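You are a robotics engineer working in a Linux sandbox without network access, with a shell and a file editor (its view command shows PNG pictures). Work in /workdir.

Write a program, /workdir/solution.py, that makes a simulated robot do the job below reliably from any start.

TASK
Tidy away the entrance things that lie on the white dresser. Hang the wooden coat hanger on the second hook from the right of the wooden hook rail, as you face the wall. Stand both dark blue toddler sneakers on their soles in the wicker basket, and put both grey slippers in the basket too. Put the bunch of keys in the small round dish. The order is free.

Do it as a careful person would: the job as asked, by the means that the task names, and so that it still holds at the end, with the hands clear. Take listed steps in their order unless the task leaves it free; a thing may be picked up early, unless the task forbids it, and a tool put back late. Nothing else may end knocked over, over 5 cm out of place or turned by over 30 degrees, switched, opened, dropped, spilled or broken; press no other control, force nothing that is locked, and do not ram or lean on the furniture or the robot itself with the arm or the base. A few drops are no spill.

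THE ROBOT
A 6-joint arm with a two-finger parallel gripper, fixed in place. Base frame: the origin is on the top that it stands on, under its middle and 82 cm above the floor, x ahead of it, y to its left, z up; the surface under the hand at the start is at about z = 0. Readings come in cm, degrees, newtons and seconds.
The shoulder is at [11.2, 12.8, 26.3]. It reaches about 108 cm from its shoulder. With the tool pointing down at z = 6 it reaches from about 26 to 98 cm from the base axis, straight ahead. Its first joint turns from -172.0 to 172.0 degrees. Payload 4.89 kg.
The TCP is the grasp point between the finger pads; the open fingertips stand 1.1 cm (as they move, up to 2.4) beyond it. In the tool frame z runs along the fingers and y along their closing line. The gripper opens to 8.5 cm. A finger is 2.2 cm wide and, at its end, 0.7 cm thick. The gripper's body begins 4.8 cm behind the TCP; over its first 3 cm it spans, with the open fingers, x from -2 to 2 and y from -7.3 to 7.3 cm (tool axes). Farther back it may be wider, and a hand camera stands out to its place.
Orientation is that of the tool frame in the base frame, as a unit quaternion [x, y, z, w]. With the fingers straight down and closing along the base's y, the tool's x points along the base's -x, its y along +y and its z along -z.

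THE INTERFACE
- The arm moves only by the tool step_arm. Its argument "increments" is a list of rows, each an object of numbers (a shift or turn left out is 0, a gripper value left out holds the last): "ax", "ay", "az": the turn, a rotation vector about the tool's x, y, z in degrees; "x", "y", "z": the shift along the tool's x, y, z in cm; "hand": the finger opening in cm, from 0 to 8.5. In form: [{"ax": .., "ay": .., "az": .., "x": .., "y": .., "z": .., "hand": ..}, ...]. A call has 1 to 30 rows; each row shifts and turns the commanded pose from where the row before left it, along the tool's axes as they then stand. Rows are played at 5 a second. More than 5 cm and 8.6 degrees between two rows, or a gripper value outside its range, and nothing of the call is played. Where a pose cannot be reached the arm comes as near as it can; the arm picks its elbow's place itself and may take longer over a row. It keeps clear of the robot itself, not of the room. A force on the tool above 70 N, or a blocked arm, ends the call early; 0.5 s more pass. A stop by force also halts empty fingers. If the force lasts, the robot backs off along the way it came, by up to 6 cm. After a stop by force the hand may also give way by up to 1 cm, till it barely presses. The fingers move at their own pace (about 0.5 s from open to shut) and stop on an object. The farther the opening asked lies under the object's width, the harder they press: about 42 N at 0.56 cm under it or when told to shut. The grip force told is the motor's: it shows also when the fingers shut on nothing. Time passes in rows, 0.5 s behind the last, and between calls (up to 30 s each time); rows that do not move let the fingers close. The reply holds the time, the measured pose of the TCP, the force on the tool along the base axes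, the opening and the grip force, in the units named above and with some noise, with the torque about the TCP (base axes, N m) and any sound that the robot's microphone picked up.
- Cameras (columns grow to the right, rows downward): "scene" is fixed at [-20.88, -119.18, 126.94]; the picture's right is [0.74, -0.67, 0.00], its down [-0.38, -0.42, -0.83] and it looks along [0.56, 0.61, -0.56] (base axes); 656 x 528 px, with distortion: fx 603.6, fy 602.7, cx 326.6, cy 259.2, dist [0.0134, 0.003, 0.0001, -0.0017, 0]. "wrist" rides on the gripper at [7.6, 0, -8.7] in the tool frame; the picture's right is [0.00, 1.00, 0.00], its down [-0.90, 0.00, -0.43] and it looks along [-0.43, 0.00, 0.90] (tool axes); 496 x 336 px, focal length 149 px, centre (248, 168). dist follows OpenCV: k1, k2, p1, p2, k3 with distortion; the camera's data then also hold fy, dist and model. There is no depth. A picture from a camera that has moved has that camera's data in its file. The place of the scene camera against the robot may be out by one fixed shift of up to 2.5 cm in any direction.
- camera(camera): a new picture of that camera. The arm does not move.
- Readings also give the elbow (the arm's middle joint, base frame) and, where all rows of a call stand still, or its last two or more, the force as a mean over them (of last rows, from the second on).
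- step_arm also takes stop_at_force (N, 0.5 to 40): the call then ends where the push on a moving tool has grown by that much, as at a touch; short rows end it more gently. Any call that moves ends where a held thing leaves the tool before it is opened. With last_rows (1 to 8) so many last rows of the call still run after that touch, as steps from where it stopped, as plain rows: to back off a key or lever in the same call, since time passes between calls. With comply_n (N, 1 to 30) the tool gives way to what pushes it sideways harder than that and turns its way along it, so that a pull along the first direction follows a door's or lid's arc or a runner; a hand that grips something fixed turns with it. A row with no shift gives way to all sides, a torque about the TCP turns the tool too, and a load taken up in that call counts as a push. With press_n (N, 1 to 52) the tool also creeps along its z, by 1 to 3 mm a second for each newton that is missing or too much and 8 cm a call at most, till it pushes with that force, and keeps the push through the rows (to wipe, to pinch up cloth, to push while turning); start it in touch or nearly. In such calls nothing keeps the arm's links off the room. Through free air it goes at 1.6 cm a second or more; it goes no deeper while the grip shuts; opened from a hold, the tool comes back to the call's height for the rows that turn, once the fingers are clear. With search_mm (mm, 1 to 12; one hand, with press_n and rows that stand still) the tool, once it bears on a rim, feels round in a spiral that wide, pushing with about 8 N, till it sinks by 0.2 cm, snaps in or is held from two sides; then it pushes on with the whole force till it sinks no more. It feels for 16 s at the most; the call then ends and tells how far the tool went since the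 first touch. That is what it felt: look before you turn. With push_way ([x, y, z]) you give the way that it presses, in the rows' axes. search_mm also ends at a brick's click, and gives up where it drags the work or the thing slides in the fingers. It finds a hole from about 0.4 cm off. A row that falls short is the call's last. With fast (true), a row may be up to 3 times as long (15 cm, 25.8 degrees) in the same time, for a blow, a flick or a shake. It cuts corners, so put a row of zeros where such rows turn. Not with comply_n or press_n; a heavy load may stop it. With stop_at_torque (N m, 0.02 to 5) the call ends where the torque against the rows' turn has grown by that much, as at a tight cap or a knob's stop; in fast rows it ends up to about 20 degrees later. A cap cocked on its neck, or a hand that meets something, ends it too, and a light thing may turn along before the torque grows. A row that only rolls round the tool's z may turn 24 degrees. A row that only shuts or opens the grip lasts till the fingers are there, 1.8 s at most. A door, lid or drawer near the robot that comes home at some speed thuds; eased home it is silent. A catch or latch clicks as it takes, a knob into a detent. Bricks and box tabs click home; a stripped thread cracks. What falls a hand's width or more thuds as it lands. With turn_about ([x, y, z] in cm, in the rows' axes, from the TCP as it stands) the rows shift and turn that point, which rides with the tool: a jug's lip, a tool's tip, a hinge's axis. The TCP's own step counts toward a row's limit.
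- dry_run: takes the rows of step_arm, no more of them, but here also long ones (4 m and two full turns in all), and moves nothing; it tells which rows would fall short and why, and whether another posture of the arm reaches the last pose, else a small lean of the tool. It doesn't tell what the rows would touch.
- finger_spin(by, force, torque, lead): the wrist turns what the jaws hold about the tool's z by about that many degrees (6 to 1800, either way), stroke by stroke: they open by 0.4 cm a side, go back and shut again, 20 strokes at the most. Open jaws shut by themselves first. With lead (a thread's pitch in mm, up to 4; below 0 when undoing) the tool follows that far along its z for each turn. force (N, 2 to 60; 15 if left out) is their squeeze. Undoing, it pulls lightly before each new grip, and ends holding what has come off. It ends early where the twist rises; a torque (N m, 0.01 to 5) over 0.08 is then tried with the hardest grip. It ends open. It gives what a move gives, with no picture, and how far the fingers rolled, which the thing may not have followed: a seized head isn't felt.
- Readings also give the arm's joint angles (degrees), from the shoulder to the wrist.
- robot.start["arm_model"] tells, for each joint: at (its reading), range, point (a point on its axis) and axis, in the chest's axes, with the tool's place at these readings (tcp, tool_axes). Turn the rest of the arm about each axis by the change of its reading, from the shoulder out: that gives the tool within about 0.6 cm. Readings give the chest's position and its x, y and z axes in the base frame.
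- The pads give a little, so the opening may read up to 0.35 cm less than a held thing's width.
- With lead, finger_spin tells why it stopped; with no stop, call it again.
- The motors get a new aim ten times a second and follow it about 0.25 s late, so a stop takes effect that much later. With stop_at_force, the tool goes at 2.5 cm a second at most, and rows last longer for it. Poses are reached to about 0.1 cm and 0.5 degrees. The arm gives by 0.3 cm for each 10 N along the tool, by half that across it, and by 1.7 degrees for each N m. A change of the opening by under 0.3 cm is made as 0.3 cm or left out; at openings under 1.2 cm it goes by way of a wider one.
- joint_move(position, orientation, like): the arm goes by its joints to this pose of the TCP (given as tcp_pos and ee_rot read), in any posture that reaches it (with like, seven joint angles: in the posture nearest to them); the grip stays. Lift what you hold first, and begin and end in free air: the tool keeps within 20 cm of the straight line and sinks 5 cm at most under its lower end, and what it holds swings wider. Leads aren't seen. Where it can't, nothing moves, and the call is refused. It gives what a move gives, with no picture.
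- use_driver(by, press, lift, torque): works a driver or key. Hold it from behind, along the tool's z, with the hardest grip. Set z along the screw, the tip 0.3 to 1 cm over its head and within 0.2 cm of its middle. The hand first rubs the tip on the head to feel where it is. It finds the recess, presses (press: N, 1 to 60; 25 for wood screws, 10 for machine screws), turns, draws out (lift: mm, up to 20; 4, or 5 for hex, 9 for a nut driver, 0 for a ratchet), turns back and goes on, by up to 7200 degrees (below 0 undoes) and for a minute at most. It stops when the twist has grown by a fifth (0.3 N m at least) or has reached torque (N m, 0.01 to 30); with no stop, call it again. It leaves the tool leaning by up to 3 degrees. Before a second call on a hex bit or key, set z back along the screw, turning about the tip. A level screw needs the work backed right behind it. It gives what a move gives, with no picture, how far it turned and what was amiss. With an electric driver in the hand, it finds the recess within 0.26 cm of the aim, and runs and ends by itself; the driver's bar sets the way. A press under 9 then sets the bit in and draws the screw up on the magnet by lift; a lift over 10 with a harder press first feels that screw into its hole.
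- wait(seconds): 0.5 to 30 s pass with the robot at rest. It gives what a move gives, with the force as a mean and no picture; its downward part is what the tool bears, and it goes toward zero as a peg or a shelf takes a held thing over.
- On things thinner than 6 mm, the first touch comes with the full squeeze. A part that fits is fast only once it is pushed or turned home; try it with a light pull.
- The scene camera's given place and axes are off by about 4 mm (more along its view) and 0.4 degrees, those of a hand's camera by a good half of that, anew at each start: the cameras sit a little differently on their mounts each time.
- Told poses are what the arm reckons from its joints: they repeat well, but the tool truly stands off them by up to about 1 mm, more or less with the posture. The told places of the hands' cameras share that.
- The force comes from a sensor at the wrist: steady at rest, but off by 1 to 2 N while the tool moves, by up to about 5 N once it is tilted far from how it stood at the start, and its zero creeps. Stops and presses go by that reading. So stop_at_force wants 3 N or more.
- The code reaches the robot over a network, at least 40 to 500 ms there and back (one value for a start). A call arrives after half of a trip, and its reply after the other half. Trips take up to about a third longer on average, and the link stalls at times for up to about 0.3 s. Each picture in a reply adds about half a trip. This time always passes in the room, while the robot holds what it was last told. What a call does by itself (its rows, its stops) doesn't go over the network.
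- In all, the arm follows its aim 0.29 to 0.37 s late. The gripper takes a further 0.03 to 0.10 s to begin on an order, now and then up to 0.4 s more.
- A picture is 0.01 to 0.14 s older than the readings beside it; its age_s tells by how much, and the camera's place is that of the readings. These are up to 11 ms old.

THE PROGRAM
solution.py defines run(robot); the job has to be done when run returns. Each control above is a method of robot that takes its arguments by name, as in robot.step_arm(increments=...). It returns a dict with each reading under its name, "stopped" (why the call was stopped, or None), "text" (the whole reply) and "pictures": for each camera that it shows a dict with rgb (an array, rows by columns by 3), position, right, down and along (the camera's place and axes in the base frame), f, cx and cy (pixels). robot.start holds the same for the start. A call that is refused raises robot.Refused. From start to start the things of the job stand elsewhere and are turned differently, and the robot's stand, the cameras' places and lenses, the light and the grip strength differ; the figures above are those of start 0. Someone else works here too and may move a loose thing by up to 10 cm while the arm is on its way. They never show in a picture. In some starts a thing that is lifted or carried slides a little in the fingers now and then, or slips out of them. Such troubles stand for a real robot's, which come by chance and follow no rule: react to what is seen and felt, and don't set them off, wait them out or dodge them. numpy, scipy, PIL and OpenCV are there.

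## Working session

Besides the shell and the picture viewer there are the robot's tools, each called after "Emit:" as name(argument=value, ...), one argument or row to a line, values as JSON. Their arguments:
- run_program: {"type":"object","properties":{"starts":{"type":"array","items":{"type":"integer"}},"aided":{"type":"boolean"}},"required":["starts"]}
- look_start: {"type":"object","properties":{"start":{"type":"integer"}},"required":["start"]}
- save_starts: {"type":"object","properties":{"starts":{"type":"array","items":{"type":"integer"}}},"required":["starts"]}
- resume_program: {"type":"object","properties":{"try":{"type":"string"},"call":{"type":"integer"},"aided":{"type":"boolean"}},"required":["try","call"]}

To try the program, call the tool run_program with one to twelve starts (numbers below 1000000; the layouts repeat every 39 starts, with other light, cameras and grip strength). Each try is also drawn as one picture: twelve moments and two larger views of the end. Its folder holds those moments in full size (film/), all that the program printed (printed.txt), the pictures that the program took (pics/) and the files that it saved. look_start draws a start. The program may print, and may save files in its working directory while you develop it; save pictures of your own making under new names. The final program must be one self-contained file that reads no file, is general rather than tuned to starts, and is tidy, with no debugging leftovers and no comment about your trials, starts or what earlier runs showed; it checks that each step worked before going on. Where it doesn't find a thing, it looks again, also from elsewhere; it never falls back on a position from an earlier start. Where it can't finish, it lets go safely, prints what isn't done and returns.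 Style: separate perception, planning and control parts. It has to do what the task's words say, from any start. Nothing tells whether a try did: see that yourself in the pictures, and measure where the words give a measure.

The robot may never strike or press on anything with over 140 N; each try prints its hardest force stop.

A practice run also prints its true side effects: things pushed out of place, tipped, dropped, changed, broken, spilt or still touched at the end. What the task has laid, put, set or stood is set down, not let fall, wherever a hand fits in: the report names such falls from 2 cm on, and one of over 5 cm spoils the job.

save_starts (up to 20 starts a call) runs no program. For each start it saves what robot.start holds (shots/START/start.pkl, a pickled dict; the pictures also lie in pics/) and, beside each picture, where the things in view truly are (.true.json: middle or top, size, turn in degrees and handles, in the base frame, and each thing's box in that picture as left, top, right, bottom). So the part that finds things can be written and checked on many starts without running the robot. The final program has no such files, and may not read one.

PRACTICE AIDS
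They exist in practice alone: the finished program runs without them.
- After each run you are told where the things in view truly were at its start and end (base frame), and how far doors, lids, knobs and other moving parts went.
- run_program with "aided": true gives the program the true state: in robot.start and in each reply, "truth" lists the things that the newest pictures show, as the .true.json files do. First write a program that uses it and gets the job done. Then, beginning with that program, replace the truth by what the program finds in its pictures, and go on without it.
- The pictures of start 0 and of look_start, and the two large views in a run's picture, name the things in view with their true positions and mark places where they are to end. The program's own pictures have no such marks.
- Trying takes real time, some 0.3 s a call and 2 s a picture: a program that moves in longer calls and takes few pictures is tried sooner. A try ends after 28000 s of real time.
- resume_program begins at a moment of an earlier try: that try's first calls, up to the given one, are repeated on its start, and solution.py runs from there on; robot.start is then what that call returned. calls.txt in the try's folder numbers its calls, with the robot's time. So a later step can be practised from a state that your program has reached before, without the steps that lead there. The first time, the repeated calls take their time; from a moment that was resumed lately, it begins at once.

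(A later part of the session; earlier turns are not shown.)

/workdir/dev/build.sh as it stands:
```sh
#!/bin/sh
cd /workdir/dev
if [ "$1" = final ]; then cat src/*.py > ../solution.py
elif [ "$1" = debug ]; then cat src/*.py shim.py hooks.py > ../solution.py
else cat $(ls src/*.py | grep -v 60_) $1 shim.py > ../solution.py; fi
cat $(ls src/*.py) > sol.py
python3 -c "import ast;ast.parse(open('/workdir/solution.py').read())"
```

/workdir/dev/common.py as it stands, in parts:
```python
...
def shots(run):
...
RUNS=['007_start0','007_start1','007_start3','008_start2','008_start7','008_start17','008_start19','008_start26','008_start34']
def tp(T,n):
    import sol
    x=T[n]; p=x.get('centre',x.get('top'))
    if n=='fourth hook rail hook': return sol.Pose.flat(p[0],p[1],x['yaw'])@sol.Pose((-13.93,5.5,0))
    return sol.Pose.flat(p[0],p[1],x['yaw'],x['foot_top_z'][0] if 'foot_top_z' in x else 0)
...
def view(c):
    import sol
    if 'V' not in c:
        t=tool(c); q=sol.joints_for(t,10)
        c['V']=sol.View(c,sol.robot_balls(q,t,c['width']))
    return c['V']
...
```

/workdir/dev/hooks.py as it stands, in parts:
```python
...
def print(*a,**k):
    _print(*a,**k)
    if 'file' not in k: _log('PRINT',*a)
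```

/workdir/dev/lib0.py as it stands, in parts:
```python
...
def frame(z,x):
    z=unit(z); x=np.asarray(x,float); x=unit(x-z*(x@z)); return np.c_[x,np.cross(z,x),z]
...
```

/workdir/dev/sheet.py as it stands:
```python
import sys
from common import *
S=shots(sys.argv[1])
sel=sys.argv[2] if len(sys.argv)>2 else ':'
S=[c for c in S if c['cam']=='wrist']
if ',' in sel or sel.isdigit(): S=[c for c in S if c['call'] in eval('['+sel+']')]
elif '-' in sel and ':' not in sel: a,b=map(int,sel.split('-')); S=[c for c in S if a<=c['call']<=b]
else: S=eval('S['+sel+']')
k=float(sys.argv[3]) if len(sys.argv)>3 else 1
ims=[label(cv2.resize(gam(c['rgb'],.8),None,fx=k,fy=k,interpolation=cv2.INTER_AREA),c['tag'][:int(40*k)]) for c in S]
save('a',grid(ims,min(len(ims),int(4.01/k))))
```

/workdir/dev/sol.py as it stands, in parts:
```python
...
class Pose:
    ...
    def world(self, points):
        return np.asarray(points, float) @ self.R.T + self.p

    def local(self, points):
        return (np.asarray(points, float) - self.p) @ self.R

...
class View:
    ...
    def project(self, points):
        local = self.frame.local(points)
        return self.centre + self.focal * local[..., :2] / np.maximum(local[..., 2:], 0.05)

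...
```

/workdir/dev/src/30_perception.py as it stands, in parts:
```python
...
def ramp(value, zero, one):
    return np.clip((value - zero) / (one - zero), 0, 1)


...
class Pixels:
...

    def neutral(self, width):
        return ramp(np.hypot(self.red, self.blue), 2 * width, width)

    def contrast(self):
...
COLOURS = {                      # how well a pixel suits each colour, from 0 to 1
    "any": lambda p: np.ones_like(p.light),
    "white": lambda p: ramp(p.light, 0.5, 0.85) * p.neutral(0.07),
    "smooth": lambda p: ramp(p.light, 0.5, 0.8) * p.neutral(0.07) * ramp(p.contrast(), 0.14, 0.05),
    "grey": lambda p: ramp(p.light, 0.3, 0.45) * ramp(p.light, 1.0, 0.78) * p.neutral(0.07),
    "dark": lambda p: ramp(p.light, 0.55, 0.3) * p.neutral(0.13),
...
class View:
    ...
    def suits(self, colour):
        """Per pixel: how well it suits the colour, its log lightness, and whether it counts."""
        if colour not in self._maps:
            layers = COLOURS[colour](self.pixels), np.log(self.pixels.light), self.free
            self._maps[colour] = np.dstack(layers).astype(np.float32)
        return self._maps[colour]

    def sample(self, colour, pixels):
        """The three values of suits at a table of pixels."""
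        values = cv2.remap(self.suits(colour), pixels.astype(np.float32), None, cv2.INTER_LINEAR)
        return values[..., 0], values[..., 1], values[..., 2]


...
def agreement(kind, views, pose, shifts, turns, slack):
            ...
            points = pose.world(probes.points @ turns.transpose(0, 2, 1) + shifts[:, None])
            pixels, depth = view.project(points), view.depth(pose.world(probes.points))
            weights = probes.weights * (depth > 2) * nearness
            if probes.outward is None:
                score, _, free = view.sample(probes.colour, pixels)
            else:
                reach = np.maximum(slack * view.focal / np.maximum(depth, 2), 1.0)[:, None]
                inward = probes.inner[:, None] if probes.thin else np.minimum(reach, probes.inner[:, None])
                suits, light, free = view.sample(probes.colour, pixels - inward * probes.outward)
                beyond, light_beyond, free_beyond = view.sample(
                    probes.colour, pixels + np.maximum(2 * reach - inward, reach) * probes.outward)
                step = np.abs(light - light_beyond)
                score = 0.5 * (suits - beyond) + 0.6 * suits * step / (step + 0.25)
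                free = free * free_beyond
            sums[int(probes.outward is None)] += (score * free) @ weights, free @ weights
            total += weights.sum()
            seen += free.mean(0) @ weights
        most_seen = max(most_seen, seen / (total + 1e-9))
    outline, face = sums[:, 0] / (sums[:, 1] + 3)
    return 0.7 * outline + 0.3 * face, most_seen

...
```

```bash
cd /workdir/dev && python3 - <<'E'
from common import *
S=[c for c in shots('012_start0') if c['cam']=='wrist']
print([(c['call'],c['tag'].split(' ',1)[-1][:18]) for c in S if 20<c['call']<95 or c['call']>300])
E
sed -n 10,75p ../runs/012_start0/log.txt | grep -E "refine slipper|PRINT" | cut -c1-170
```

```text
[(22, 'reach_for<pick<sto'), (24, 'still_there<reach_'), (26, 'still_there<pick<s'), (29, 'stow_shoe<attempt<'), (31, 'stow_shoe<attempt<'), (37, 'stow_shoe<attempt<'), (40, 'reach_for<pick<sto'), (42, 'still_there<reach_'), (44, 'still_there<pick<s'), (47, 'stow_shoe<attempt<'), (50, 'stow_shoe<attempt<'), (56, 'stow_shoe<attempt<'), (59, 'look<find<attempt<'), (61, 'reach_for<pick<sto'), (63, 'look<find<reach_fo'), (65, 'reach_for<pick<sto'), (67, 'look<find<reach_fo'), (69, 'reach_for<pick<sto'), (71, 'look<find<reach_fo'), (73, 'reach_for<pick<sto'), (75, 'look<find<reach_fo'), (77, 'reach_for<pick<sto'), (79, 'look<find<reach_fo'), (82, 'look<find<attempt<'), (84, 'reach_for<pick<sto'), (86, 'look<find<reach_fo'), (88, 'reach_for<pick<sto'), (90, 'look<find<reach_fo'), (92, 'look<find<reach_fo'), (94, 'look<find<reach_fo'), (303, 'slide_keys<put_key'), (306, 'reach_for<put_keys'), (308, 'still_there<reach_'), (310, 'still_there<put_ke'), (320, 'put_keys_in_dish<a'), (326, 'look<check_keys<pu'), (328, 'look<tidy')]
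[22] refine slipper 0.62 seen 1.0 at [ 46.6 -41.9   0. ] yaw -16 tilt 0 | err [-0.1 -0.2 -0.1] -2 ttilt 0 (0.0s) best_sighting<follow<reach_for<pick
[24] refine slipper 0.57 seen 1.0 at [ 46.8 -41.8   0. ] yaw -15 tilt 0 | err [ 0.1 -0.1 -0.1] -1 ttilt 0 (0.0s) still_there<reach_for<pick<stow_shoe
[26] refine slipper 0.37 seen 1.0 at [ 46.8 -41.8   0. ] yaw -14 tilt 0 | err [ 0.1 -0.1 -0.1] -0 ttilt 0 (0.0s) still_there<pick<stow_shoe<attempt
[29] refine slipper 0.33 seen 0.8 at [ 46.1 -41.   14.3] yaw -12 tilt 5 | err [-0.5  0.9 -1.4] 3 ttilt 2 (0.1s) refine_held<see_load<stow_shoe<attempt
[31] refine slipper 0.30 seen 0.8 at [66.3 -4.8 16.6] yaw 42 tilt 18 | err [-1.  -0.  -0.2] -2 ttilt 19 (0.1s) refine_held<see_load<stow_shoe<attempt
[37] refine slipper 0.46 seen 1.0 at [67.7 -5.1  1.6] yaw 48 tilt 2 | err [0.2 0.2 0.7] 2 ttilt 0 (0.0s) check_shoe<stow_shoe<attempt<tidy
[40] refine slipper 0.59 seen 1.0 at [ 71.1 -37.1   0. ] yaw -67 tilt 0 | err [-0.3 -0.1  0. ] -0 ttilt 0 (0.0s) best_sighting<follow<reach_for<pick
[42] refine slipper 0.55 seen 1.0 at [ 71.2 -37.1   0. ] yaw -69 tilt 0 | err [-0.2 -0.1 -0. ] -2 ttilt 0 (0.0s) still_there<reach_for<pick<stow_shoe
[44] refine slipper 0.37 seen 1.0 at [ 71.3 -37.2   0. ] yaw -67 tilt 0 | err [-0.1 -0.2 -0. ] 0 ttilt 0 (0.0s) still_there<pick<stow_shoe<attempt
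[47] refine slipper 0.39 seen 0.7 at [ 71.  -35.7  14.1] yaw -65 tilt 4 | err [-0.6  1.  -1.5] 1 ttilt 2 (0.1s) refine_held<see_load<stow_shoe<attempt
[50] refine slipper 0.36 seen 0.8 at [ 83.1 -21.8  16.3] yaw 41 tilt 21 | err [-0.8 -3.2 -1.6] -7 ttilt 14 (0.1s) refine_held<see_load<stow_shoe<attempt
[56] refine slipper 0.44 seen 1.0 at [ 84.1 -19.2   0.7] yaw 45 tilt 5 | err [ 0.3 -0.4 -0.1] -1 ttilt 0 (0.0s) check_shoe<stow_shoe<attempt<tidy
[56] PRINT Trouble: the slipper is not as it should be in the basket.
[59] refine slipper 0.44 seen 1.0 at [ 84.2 -19.3   0.7] yaw 48 tilt 13 | err [-0.1 -0.5 -0.1] 2 ttilt 0 (0.0s) best_sighting<follow<find<attempt
[61] refine slipper 0.39 seen 1.0 at [ 83.9 -19.3   0. ] yaw 50 tilt 0 | err [ 0.1 -0.7 -0.8] 4 ttilt 0 (0.0s) best_sighting<follow<reach_for<pick
[63] refine slipper 0.46 seen 1.0 at [ 83.5 -19.    0. ] yaw 48 tilt 0 | err [-0.3 -0.4 -0.8] 2 ttilt 0 (0.0s) best_sighting<follow<find<reach_for
[65] refine slipper 0.39 seen 1.0 at [ 84.  -19.2   0. ] yaw 49 tilt 0 | err [ 0.2 -0.6 -0.8] 3 ttilt 0 (0.0s) best_sighting<follow<reach_for<pick
[67] refine slipper 0.50 seen 1.0 at [ 83.5 -19.2   0. ] yaw 48 tilt 0 | err [-0.3 -0.6 -0.8] 2 ttilt 0 (0.0s) best_sighting<follow<find<reach_for
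[69] refine slipper 0.41 seen 1.0 at [ 84.  -19.2   0. ] yaw 50 tilt 0 | err [ 0.2 -0.6 -0.8] 4 ttilt 0 (0.0s) best_sighting<follow<reach_for<pick
[71] refine slipper 0.46 seen 1.0 at [ 83.6 -18.9   0. ] yaw 47 tilt 0 | err [-0.2 -0.3 -0.8] 1 ttilt 0 (0.0s) best_sighting<follow<find<reach_for
[73] refine slipper 0.40 seen 1.0 at [ 84.  -19.2   0. ] yaw 49 tilt 0 | err [ 0.2 -0.6 -0.8] 3 ttilt 0 (0.0s) best_sighting<follow<reach_for<pick
[75] refine slipper 0.49 seen 1.0 at [ 83.7 -18.9   0. ] yaw 47 tilt 0 | err [-0.1 -0.3 -0.8] 1 ttilt 0 (0.0s) best_sighting<follow<find<reach_for
[77] refine slipper 0.40 seen 1.0 at [ 84.1 -19.2   0. ] yaw 50 tilt 0 | err [ 0.3 -0.6 -0.8] 4 ttilt 0 (0.0s) best_sighting<follow<reach_for<pick
[79] refine slipper 0.48 seen 1.0 at [ 83.5 -19.1   0. ] yaw 48 tilt 0 | err [-0.3 -0.5 -0.8] 2 ttilt 0 (0.0s) best_sighting<follow<find<reach_for
[79] PRINT Trouble: the slipper did not stay in place.
[82] refine slipper 0.47 seen 1.0 at [ 83.7 -18.9   0. ] yaw 49 tilt 0 | err [-0.1 -0.3 -0.8] 3 ttilt 0 (0.0s) best_sighting<follow<find<attempt
[84] refine slipper 0.38 seen 1.0 at [ 84.  -19.1   0. ] yaw 50 tilt 0 | err [ 0.2 -0.5 -0.8] 4 ttilt 0 (0.0s) best_sighting<follow<reach_for<pick
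[86] refine slipper 0.47 seen 1.0 at [ 83.5 -19.    0. ] yaw 49 tilt 0 | err [-0.3 -0.4 -0.8] 3 ttilt 0 (0.0s) best_sighting<follow<find<reach_for
[88] refine slipper 0.41 seen 1.0 at [ 83.9 -19.2   0. ] yaw 51 tilt 0 | err [ 0.1 -0.6 -0.8] 5 ttilt 0 (0.0s) best_sighting<follow<reach_for<pick
```

```bash
cd /workdir/dev && python3 sheet.py 012_start0 22,26,29,31,37,56,59,153,194,231,326,328 1
```

```text
(no output)
```

View /workdir/out/a.png

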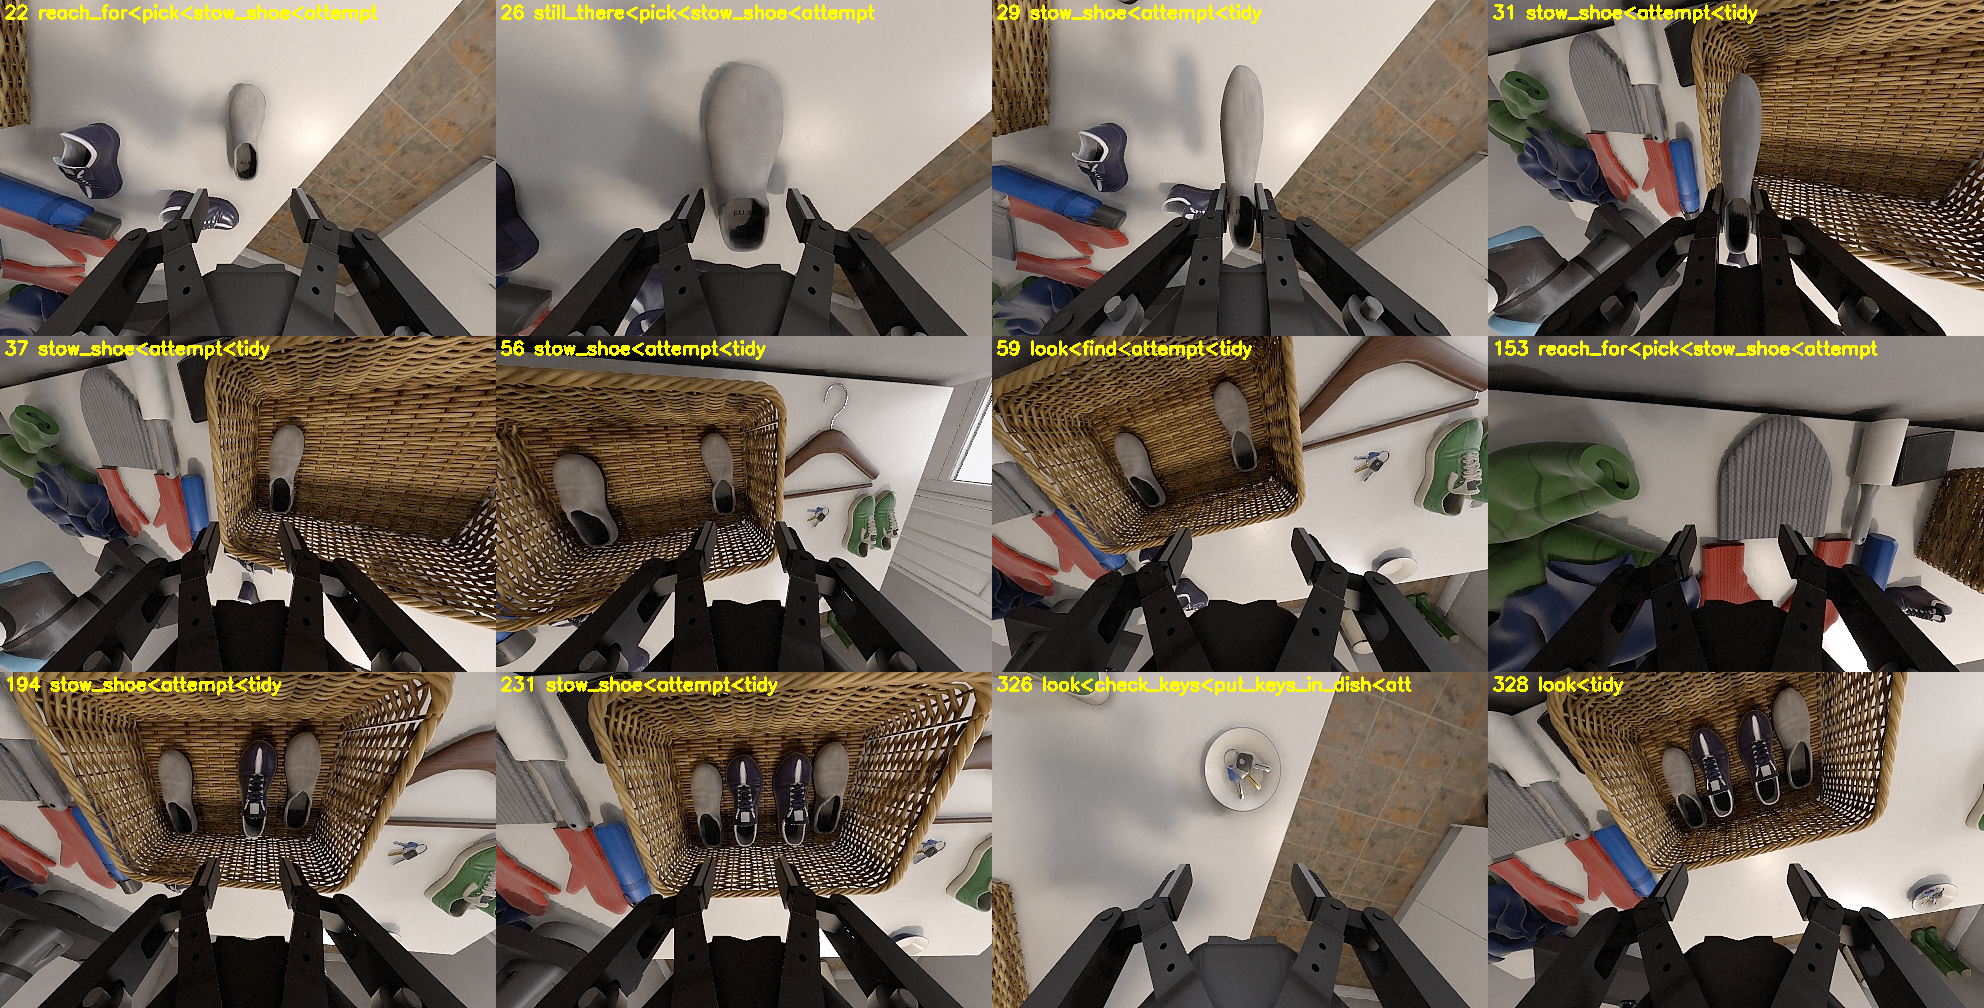

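```bash
cd /workdir/dev && cat > t10.py <<'E'
from common import *
import sol
for run in ['012_start0']+RUNS:
    S=[c for c in shots(run) if c['cam']=='wrist']
    n=0
    for c in S:
        T=c['T']
        if 'basket' not in T: continue
        B=tp(T,'basket'); 
        for nm in ('left kids slipper','right kids slipper','left toddler sneaker','right toddler sneaker'):
            if nm not in T: continue
            x=T[nm]; P=tp(T,nm)
            if (np.abs(B.local(P.p)[:2])>(15,9)).any() or P.p[2]>1.5 or x.get('tilt',0)>10: continue
            V=view(c)
            pts=P.world([(2,0,3),(4,1,2.4),(4,-1,2.4),(5.5,0,2.2),(1,1.2,3)] if 'slip' in nm else [(3,1.9,2.4),(3,-1.9,2.4),(6,1,2.4),(6,-1,2.4)])
            if V.frame.local(P.p)[2]<3 or (V.frame.p[2]<15) or np.abs(B.local(V.frame.p)[:2]).max()>18: continue
            uv=V.project(pts).round().astype(int); w=V.project(B.world([(0,6,.8),(0,8,.8),(-3,9.6,3),(3,9.6,3)])).round().astype(int)
            if (uv<0).any() or (uv>=(496,336)).any() or (w<0).any() or (w>=(496,336)).any(): continue
            g=lambda uv:[round(float(np.median(a[uv[:,1],uv[:,0]])),2) for a in (V.pixels.light,V.pixels.red,V.pixels.blue)]
            n+=1
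            if n%(9 if run.startswith('012') else 3)==0: print(run,c['call'],nm[:12],g(uv),'wicker',g(w))
E
python3 t10.py
```

```text
012_start0 63 left kids sl [0.73, 0.06, -0.06] wicker [0.57, 0.29, -0.45]
012_start0 71 right kids s [0.69, 0.08, -0.08] wicker [0.68, 0.25, -0.44]
012_start0 82 left kids sl [0.72, 0.06, -0.07] wicker [0.61, 0.29, -0.42]
012_start0 90 right kids s [0.69, 0.07, -0.07] wicker [0.65, 0.26, -0.43]
012_start0 199 left kids sl [0.73, 0.06, -0.06] wicker [0.32, 0.31, -0.51]
012_start0 231 left kids sl [0.82, 0.05, -0.06] wicker [0.35, 0.34, -0.59]
012_start0 256 left toddler [0.19, 0.19, 0.16] wicker [0.32, 0.43, -0.61]
007_start0 62 left toddler [0.2, 0.23, 0.2] wicker [0.3, 0.35, -0.57]
007_start1 49 left kids sl [0.77, 0.07, -0.06] wicker [0.35, 0.39, -0.72]
007_start1 76 right toddle [0.2, 0.2, 0.2] wicker [0.4, 0.35, -0.58]
007_start1 78 right toddle [0.22, 0.18, 0.23] wicker [0.37, 0.34, -0.53]
007_start3 58 left toddler [0.26, 0.08, 0.19] wicker [0.34, 0.35, -0.59]
007_start3 77 right kids s [0.73, 0.06, -0.05] wicker [0.16, 0.47, -0.69]
007_start3 79 right kids s [0.71, 0.05, -0.05] wicker [0.25, 0.34, -0.55]
```

```bash
cd /workdir/dev && cat t5.py; python3 - <<'E'
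from common import *
S=[c for c in shots('012_start0') if c['cam']=='wrist']
for c in S:
    if c['call'] in (26,29,31,270): 
        print(c['call'],c['width'],[ (n,x) for n,x in c['T'].items() if ('slipper' in n and c['call']<100) or ('hanger' in n and c['call']>100)][:2])
E
```

```text
from common import *; import sol,time,sys
from sol import *
K={'sneaker':(SNEAKER,['left toddler sneaker','right toddler sneaker']),'slipper':(SLIPPER,['left kids slipper','right kids slipper']),'keys':(KEYS,['bunch of keys']),'dish':(DISH,['key dish']),'hanger':(HANGER,['wooden hanger']),'basket':(BASKET,['basket'])}
for k in sys.argv[1:]:
  kind,names=K[k]
  for r in RUNS:
    S=[c for c in shots(r) if c['cam']=='wrist']
    C=[c for c in S if 'survey' in c['tag']] if k!='basket' else S[:3]
    T={}
    for c in S[:8]: T.update(c['T'])
    wall=tp(T,'fourth hook rail hook'); t=time.time()
    area=Box(wall,(-40,-78,0),(80,0,0)) if k!='basket' else Box(Pose(),(-110,-110,0),(110,110,0))
    F=search(kind,[view(c) for c in C],area); out=''
    for f in F:
        n=min(names,key=lambda n:apart(tp(T,n).p,f.pose.p)); e=tp(T,n).inverse()@f.pose
        out+=' %.2f(%.1f)'%(f.score,f.seen)+('[%.1f %.1f %.0f]'%(*e.p[:2],e.yaw) if apart(e.p,(0,0))<4 else '@%.0f,%.0f'%tuple(wall.local(f.pose.p)[:2]))
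    print(k,r[4:],'%.1fs'%(time.time()-t),out)
26 7.2 [('left kids slipper', {'name': 'left kids slipper', 'centre': [46.7, -41.7, 2.3], 'size': [15.2, 5.6, 4.5], 'yaw': -14.0, 'tilt': 0, 'foot_top_z': [0.0, 4.5]}), ('right kids slipper', {'name': 'right kids slipper', 'centre': [71.4, -37.0, 2.2], 'size': [15.2, 5.6, 4.3], 'yaw': -67.0, 'tilt': 0, 'foot_top_z': [0.0, 4.3]})]
29 2.4 [('left kids slipper', {'name': 'left kids slipper', 'centre': [46.7, -41.9, 17.9], 'size': [15.2, 5.6, 4.5], 'yaw': -15.0, 'tilt': 2, 'foot_top_z': [15.5, 20.3]}), ('right kids slipper', {'name': 'right kids slipper', 'centre': [71.4, -37.0, 2.2], 'size': [15.2, 5.6, 4.3], 'yaw': -67.0, 'tilt': 0, 'foot_top_z': [0.0, 4.3]})]
31 2.35 [('left kids slipper', {'name': 'left kids slipper', 'centre': [67.6, -5.3, 18.9], 'size': [15.2, 5.6, 4.5], 'yaw': 44.0, 'tilt': 19, 'foot_top_z': [15.4, 22.3]}), ('right kids slipper', {'name': 'right kids slipper', 'centre': [71.4, -37.0, 2.2], 'size': [15.2, 5.6, 4.3], 'yaw': -67.0, 'tilt': 0, 'foot_top_z': [0.0, 4.3]})]
270 8.52 [('wooden hanger', {'name': 'wooden hanger', 'centre': [91.5, -6.1, 55.3], 'size': [36.1, 23.2, 1.4], 'yaw': -36.0, 'tilt': 90, 'foot_top_z': [43.2, 67.3]})]
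```

```bash
cd /workdir/dev && python3 t5.py slipper sneaker hanger keys dish basket > /tmp/before.txt; python3 - <<'E'
import re
p='src/30_perception.py'; s=open(p).read()
s=s.replace('''    def neutral(self, width):
        return ramp(np.hypot(self.red, self.blue), 2 * width, width)
''','''    def neutral(self, width, glow=0.0):
        """How colourless it is, leaving out a warm glow such as wicker casts."""
        warmth = np.clip((self.red - self.blue) / 2, 0, glow)
        return ramp(np.hypot(self.red - warmth, self.blue + warmth), 2 * width, width)
''')
s=s.replace('''ramp(p.light, 1.0, 0.78) * p.neutral(0.07),''','''ramp(p.light, 1.0, 0.78) * p.neutral(0.07, 0.05),''')
s=s.replace('''        """Per pixel: how well it suits the colour, its log lightness, and whether it counts."""
        if colour not in self._maps:
            layers = COLOURS[colour](self.pixels), np.log(self.pixels.light), self.free
            self._maps[colour] = np.dstack(layers).astype(np.float32)
        return self._maps[colour]

    def sample(self, colour, pixels):
        """The three values of suits at a table of pixels."""
        values = cv2.remap(self.suits(colour), pixels.astype(np.float32), None, cv2.INTER_LINEAR)
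        return values[..., 0], values[..., 1], values[..., 2]
''','''        """Per pixel: how well it suits the colour, its lightness and warmth, and if it counts."""
        if colour not in self._maps:
            p = self.pixels
            layers = COLOURS[colour](p), np.log(p.light), (p.red - p.blue) / 2, self.free
            self._maps[colour] = np.dstack(layers).astype(np.float32)
        return self._maps[colour]

    def sample(self, colour, pixels):
        """The values of suits at a table of pixels, with lightness and warmth as a pair."""
        values = cv2.remap(self.suits(colour), pixels.astype(np.float32), None, cv2.INTER_LINEAR)
        return values[..., 0], values[..., 1:3], values[..., 3]
''')
s=s.replace('''                suits, light, free = view.sample(probes.colour, pixels - inward * probes.outward)
                beyond, light_beyond, free_beyond = view.sample(''','''                suits, tone, free = view.sample(probes.colour, pixels - inward * probes.outward)
                beyond, tone_beyond, free_beyond = view.sample(''')
s=s.replace('''                step = np.abs(light - light_beyond)
''','''                step = np.linalg.norm(tone - tone_beyond, axis=-1)
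''')
open(p,'w').write(s)
E
./build.sh debug; python3 t5.py slipper sneaker hanger keys dish basket > /tmp/after.txt
paste -d'\n' /tmp/before.txt /tmp/after.txt | grep -E "^slipper" | cut -c1-130; for k in sneaker hanger keys dish basket; do grep ^$k /tmp/after.txt | awk '{print}' | cut -c1-110 | sed -n '1p;4p;6p'; done
```

```text
slipper start0 0.8s  0.57(1.0)[-0.2 0.1 2] 0.48(1.0)[0.3 0.7 6] 0.36(1.0)@-12,-55
slipper start0 0.8s  0.57(1.0)[-0.2 0.1 3] 0.48(1.0)[0.3 0.7 6] 0.36(1.0)@-12,-55 0.32(1.0)@55,-39
slipper start1 0.7s  0.63(1.0)[0.1 0.4 -1] 0.61(1.0)[-0.0 -0.5 -2] 0.28(1.0)@56,-39
slipper start1 0.8s  0.63(1.0)[0.1 0.4 -1] 0.61(1.0)[-0.0 -0.5 -2] 0.29(1.0)@56,-39
slipper start3 0.7s  0.64(1.0)[0.2 0.4 -1] 0.62(1.0)[0.0 0.4 1] 0.34(1.0)@-5,-59
slipper start3 0.8s  0.65(1.0)[0.2 0.4 -1] 0.63(1.0)[0.0 0.4 1] 0.34(1.0)@-5,-59
slipper start2 0.7s  0.60(1.0)[0.3 0.2 -1] 0.59(1.0)[-0.0 -0.3 2] 0.31(1.0)@52,-59
slipper start2 0.8s  0.60(1.0)[0.3 0.2 -1] 0.59(1.0)[-0.0 -0.3 2] 0.31(1.0)@52,-59
slipper start7 0.7s  0.60(1.0)[0.1 -0.3 0] 0.60(1.0)[0.3 -0.0 -0] 0.39(0.7)@-38,-4
slipper start7 0.7s  0.60(1.0)[0.1 -0.3 0] 0.60(1.0)[0.3 -0.0 -0] 0.38(0.7)@-39,-4
slipper start17 0.7s  0.72(1.0)[-0.2 -0.1 0] 0.58(1.0)[0.2 -0.1 -1] 0.30(1.0)@55,-40
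slipper start17 0.7s  0.72(1.0)[-0.2 -0.1 0] 0.59(1.0)[0.2 -0.0 -1] 0.31(1.0)@55,-40
slipper start19 0.7s  0.61(1.0)[0.1 0.1 1] 0.58(1.0)[0.4 0.2 -1] 0.38(0.7)@-39,-57
slipper start19 0.7s  0.61(1.0)[0.1 0.1 1] 0.58(1.0)[0.4 0.2 -1] 0.38(0.7)@-35,-61
slipper start26 0.7s  0.64(1.0)[0.0 -0.1 0] 0.63(1.0)[-0.3 0.2 0] 0.31(1.0)@55,-40
slipper start26 0.7s  0.64(1.0)[0.0 -0.1 0] 0.64(1.0)[-0.3 0.2 0] 0.32(1.0)@55,-40
slipper start34 0.7s  0.66(1.0)[-0.1 0.2 -1] 0.63(1.0)[-0.1 0.2 2] 0.34(1.0)@-26,-48
slipper start34 0.7s  0.66(1.0)[-0.1 0.2 -1] 0.63(1.0)[-0.2 0.2 3] 0.34(1.0)@-26,-48
sneaker start0 0.7s  0.53(1.0)[0.1 -0.3 2] 0.51(0.4)@-10,-67
sneaker start2 0.8s  0.55(1.0)[-0.2 0.4 2] 0.50(0.9)[0.2 0.4 2]
sneaker start17 0.8s  0.60(1.0)[0.0 -0.1 -1] 0.60(1.0)[-0.1 0.0 -1]
hanger start0 1.0s  0.51(1.0)[-0.5 0.2 1]
hanger start2 1.1s  0.29(1.0)[-1.8 0.1 0]
hanger start17 1.1s  0.05(1.0)@71,-55 0.04(1.0)@31,-61 0.04(0.9)@15,-41
keys start0 1.5s  0.59(1.0)[0.5 -0.4 3] 0.30(1.0)@48,-25
keys start2 1.6s  0.41(1.0)[-0.1 0.0 2] 0.30(1.0)@-9,-63
keys start17 1.7s  0.59(1.0)[0.1 -0.0 2] 0.30(1.0)@23,-42
dish start0 0.4s  0.47(1.0)[-0.4 -0.3 78] 0.30(1.0)@21,-49 0.30(1.0)@-34,-53 0.28(1.0)@68,-54
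dish start2 0.4s  0.52(0.9)[0.2 -0.3 -21] 0.34(1.0)@38,-31 0.31(1.0)@-3,-36 0.30(1.0)@-39,-51
dish start17 0.5s  0.49(1.0)[-0.2 -0.3 -99] 0.33(1.0)@29,-47 0.32(1.0)@5,-36 0.32(1.0)@-4,-36
basket start0 0.4s  0.71(1.0)[-0.6 0.5 -179] 0.36(1.0)@-38,-108
basket start2 0.5s  0.70(1.0)[-0.4 0.4 180] 0.35(0.9)@-9,-93
basket start17 0.6s  0.67(1.0)[0.1 0.2 -0] 0.30(0.8)@-53,-111 0.21(1.0)@-20,-106
```

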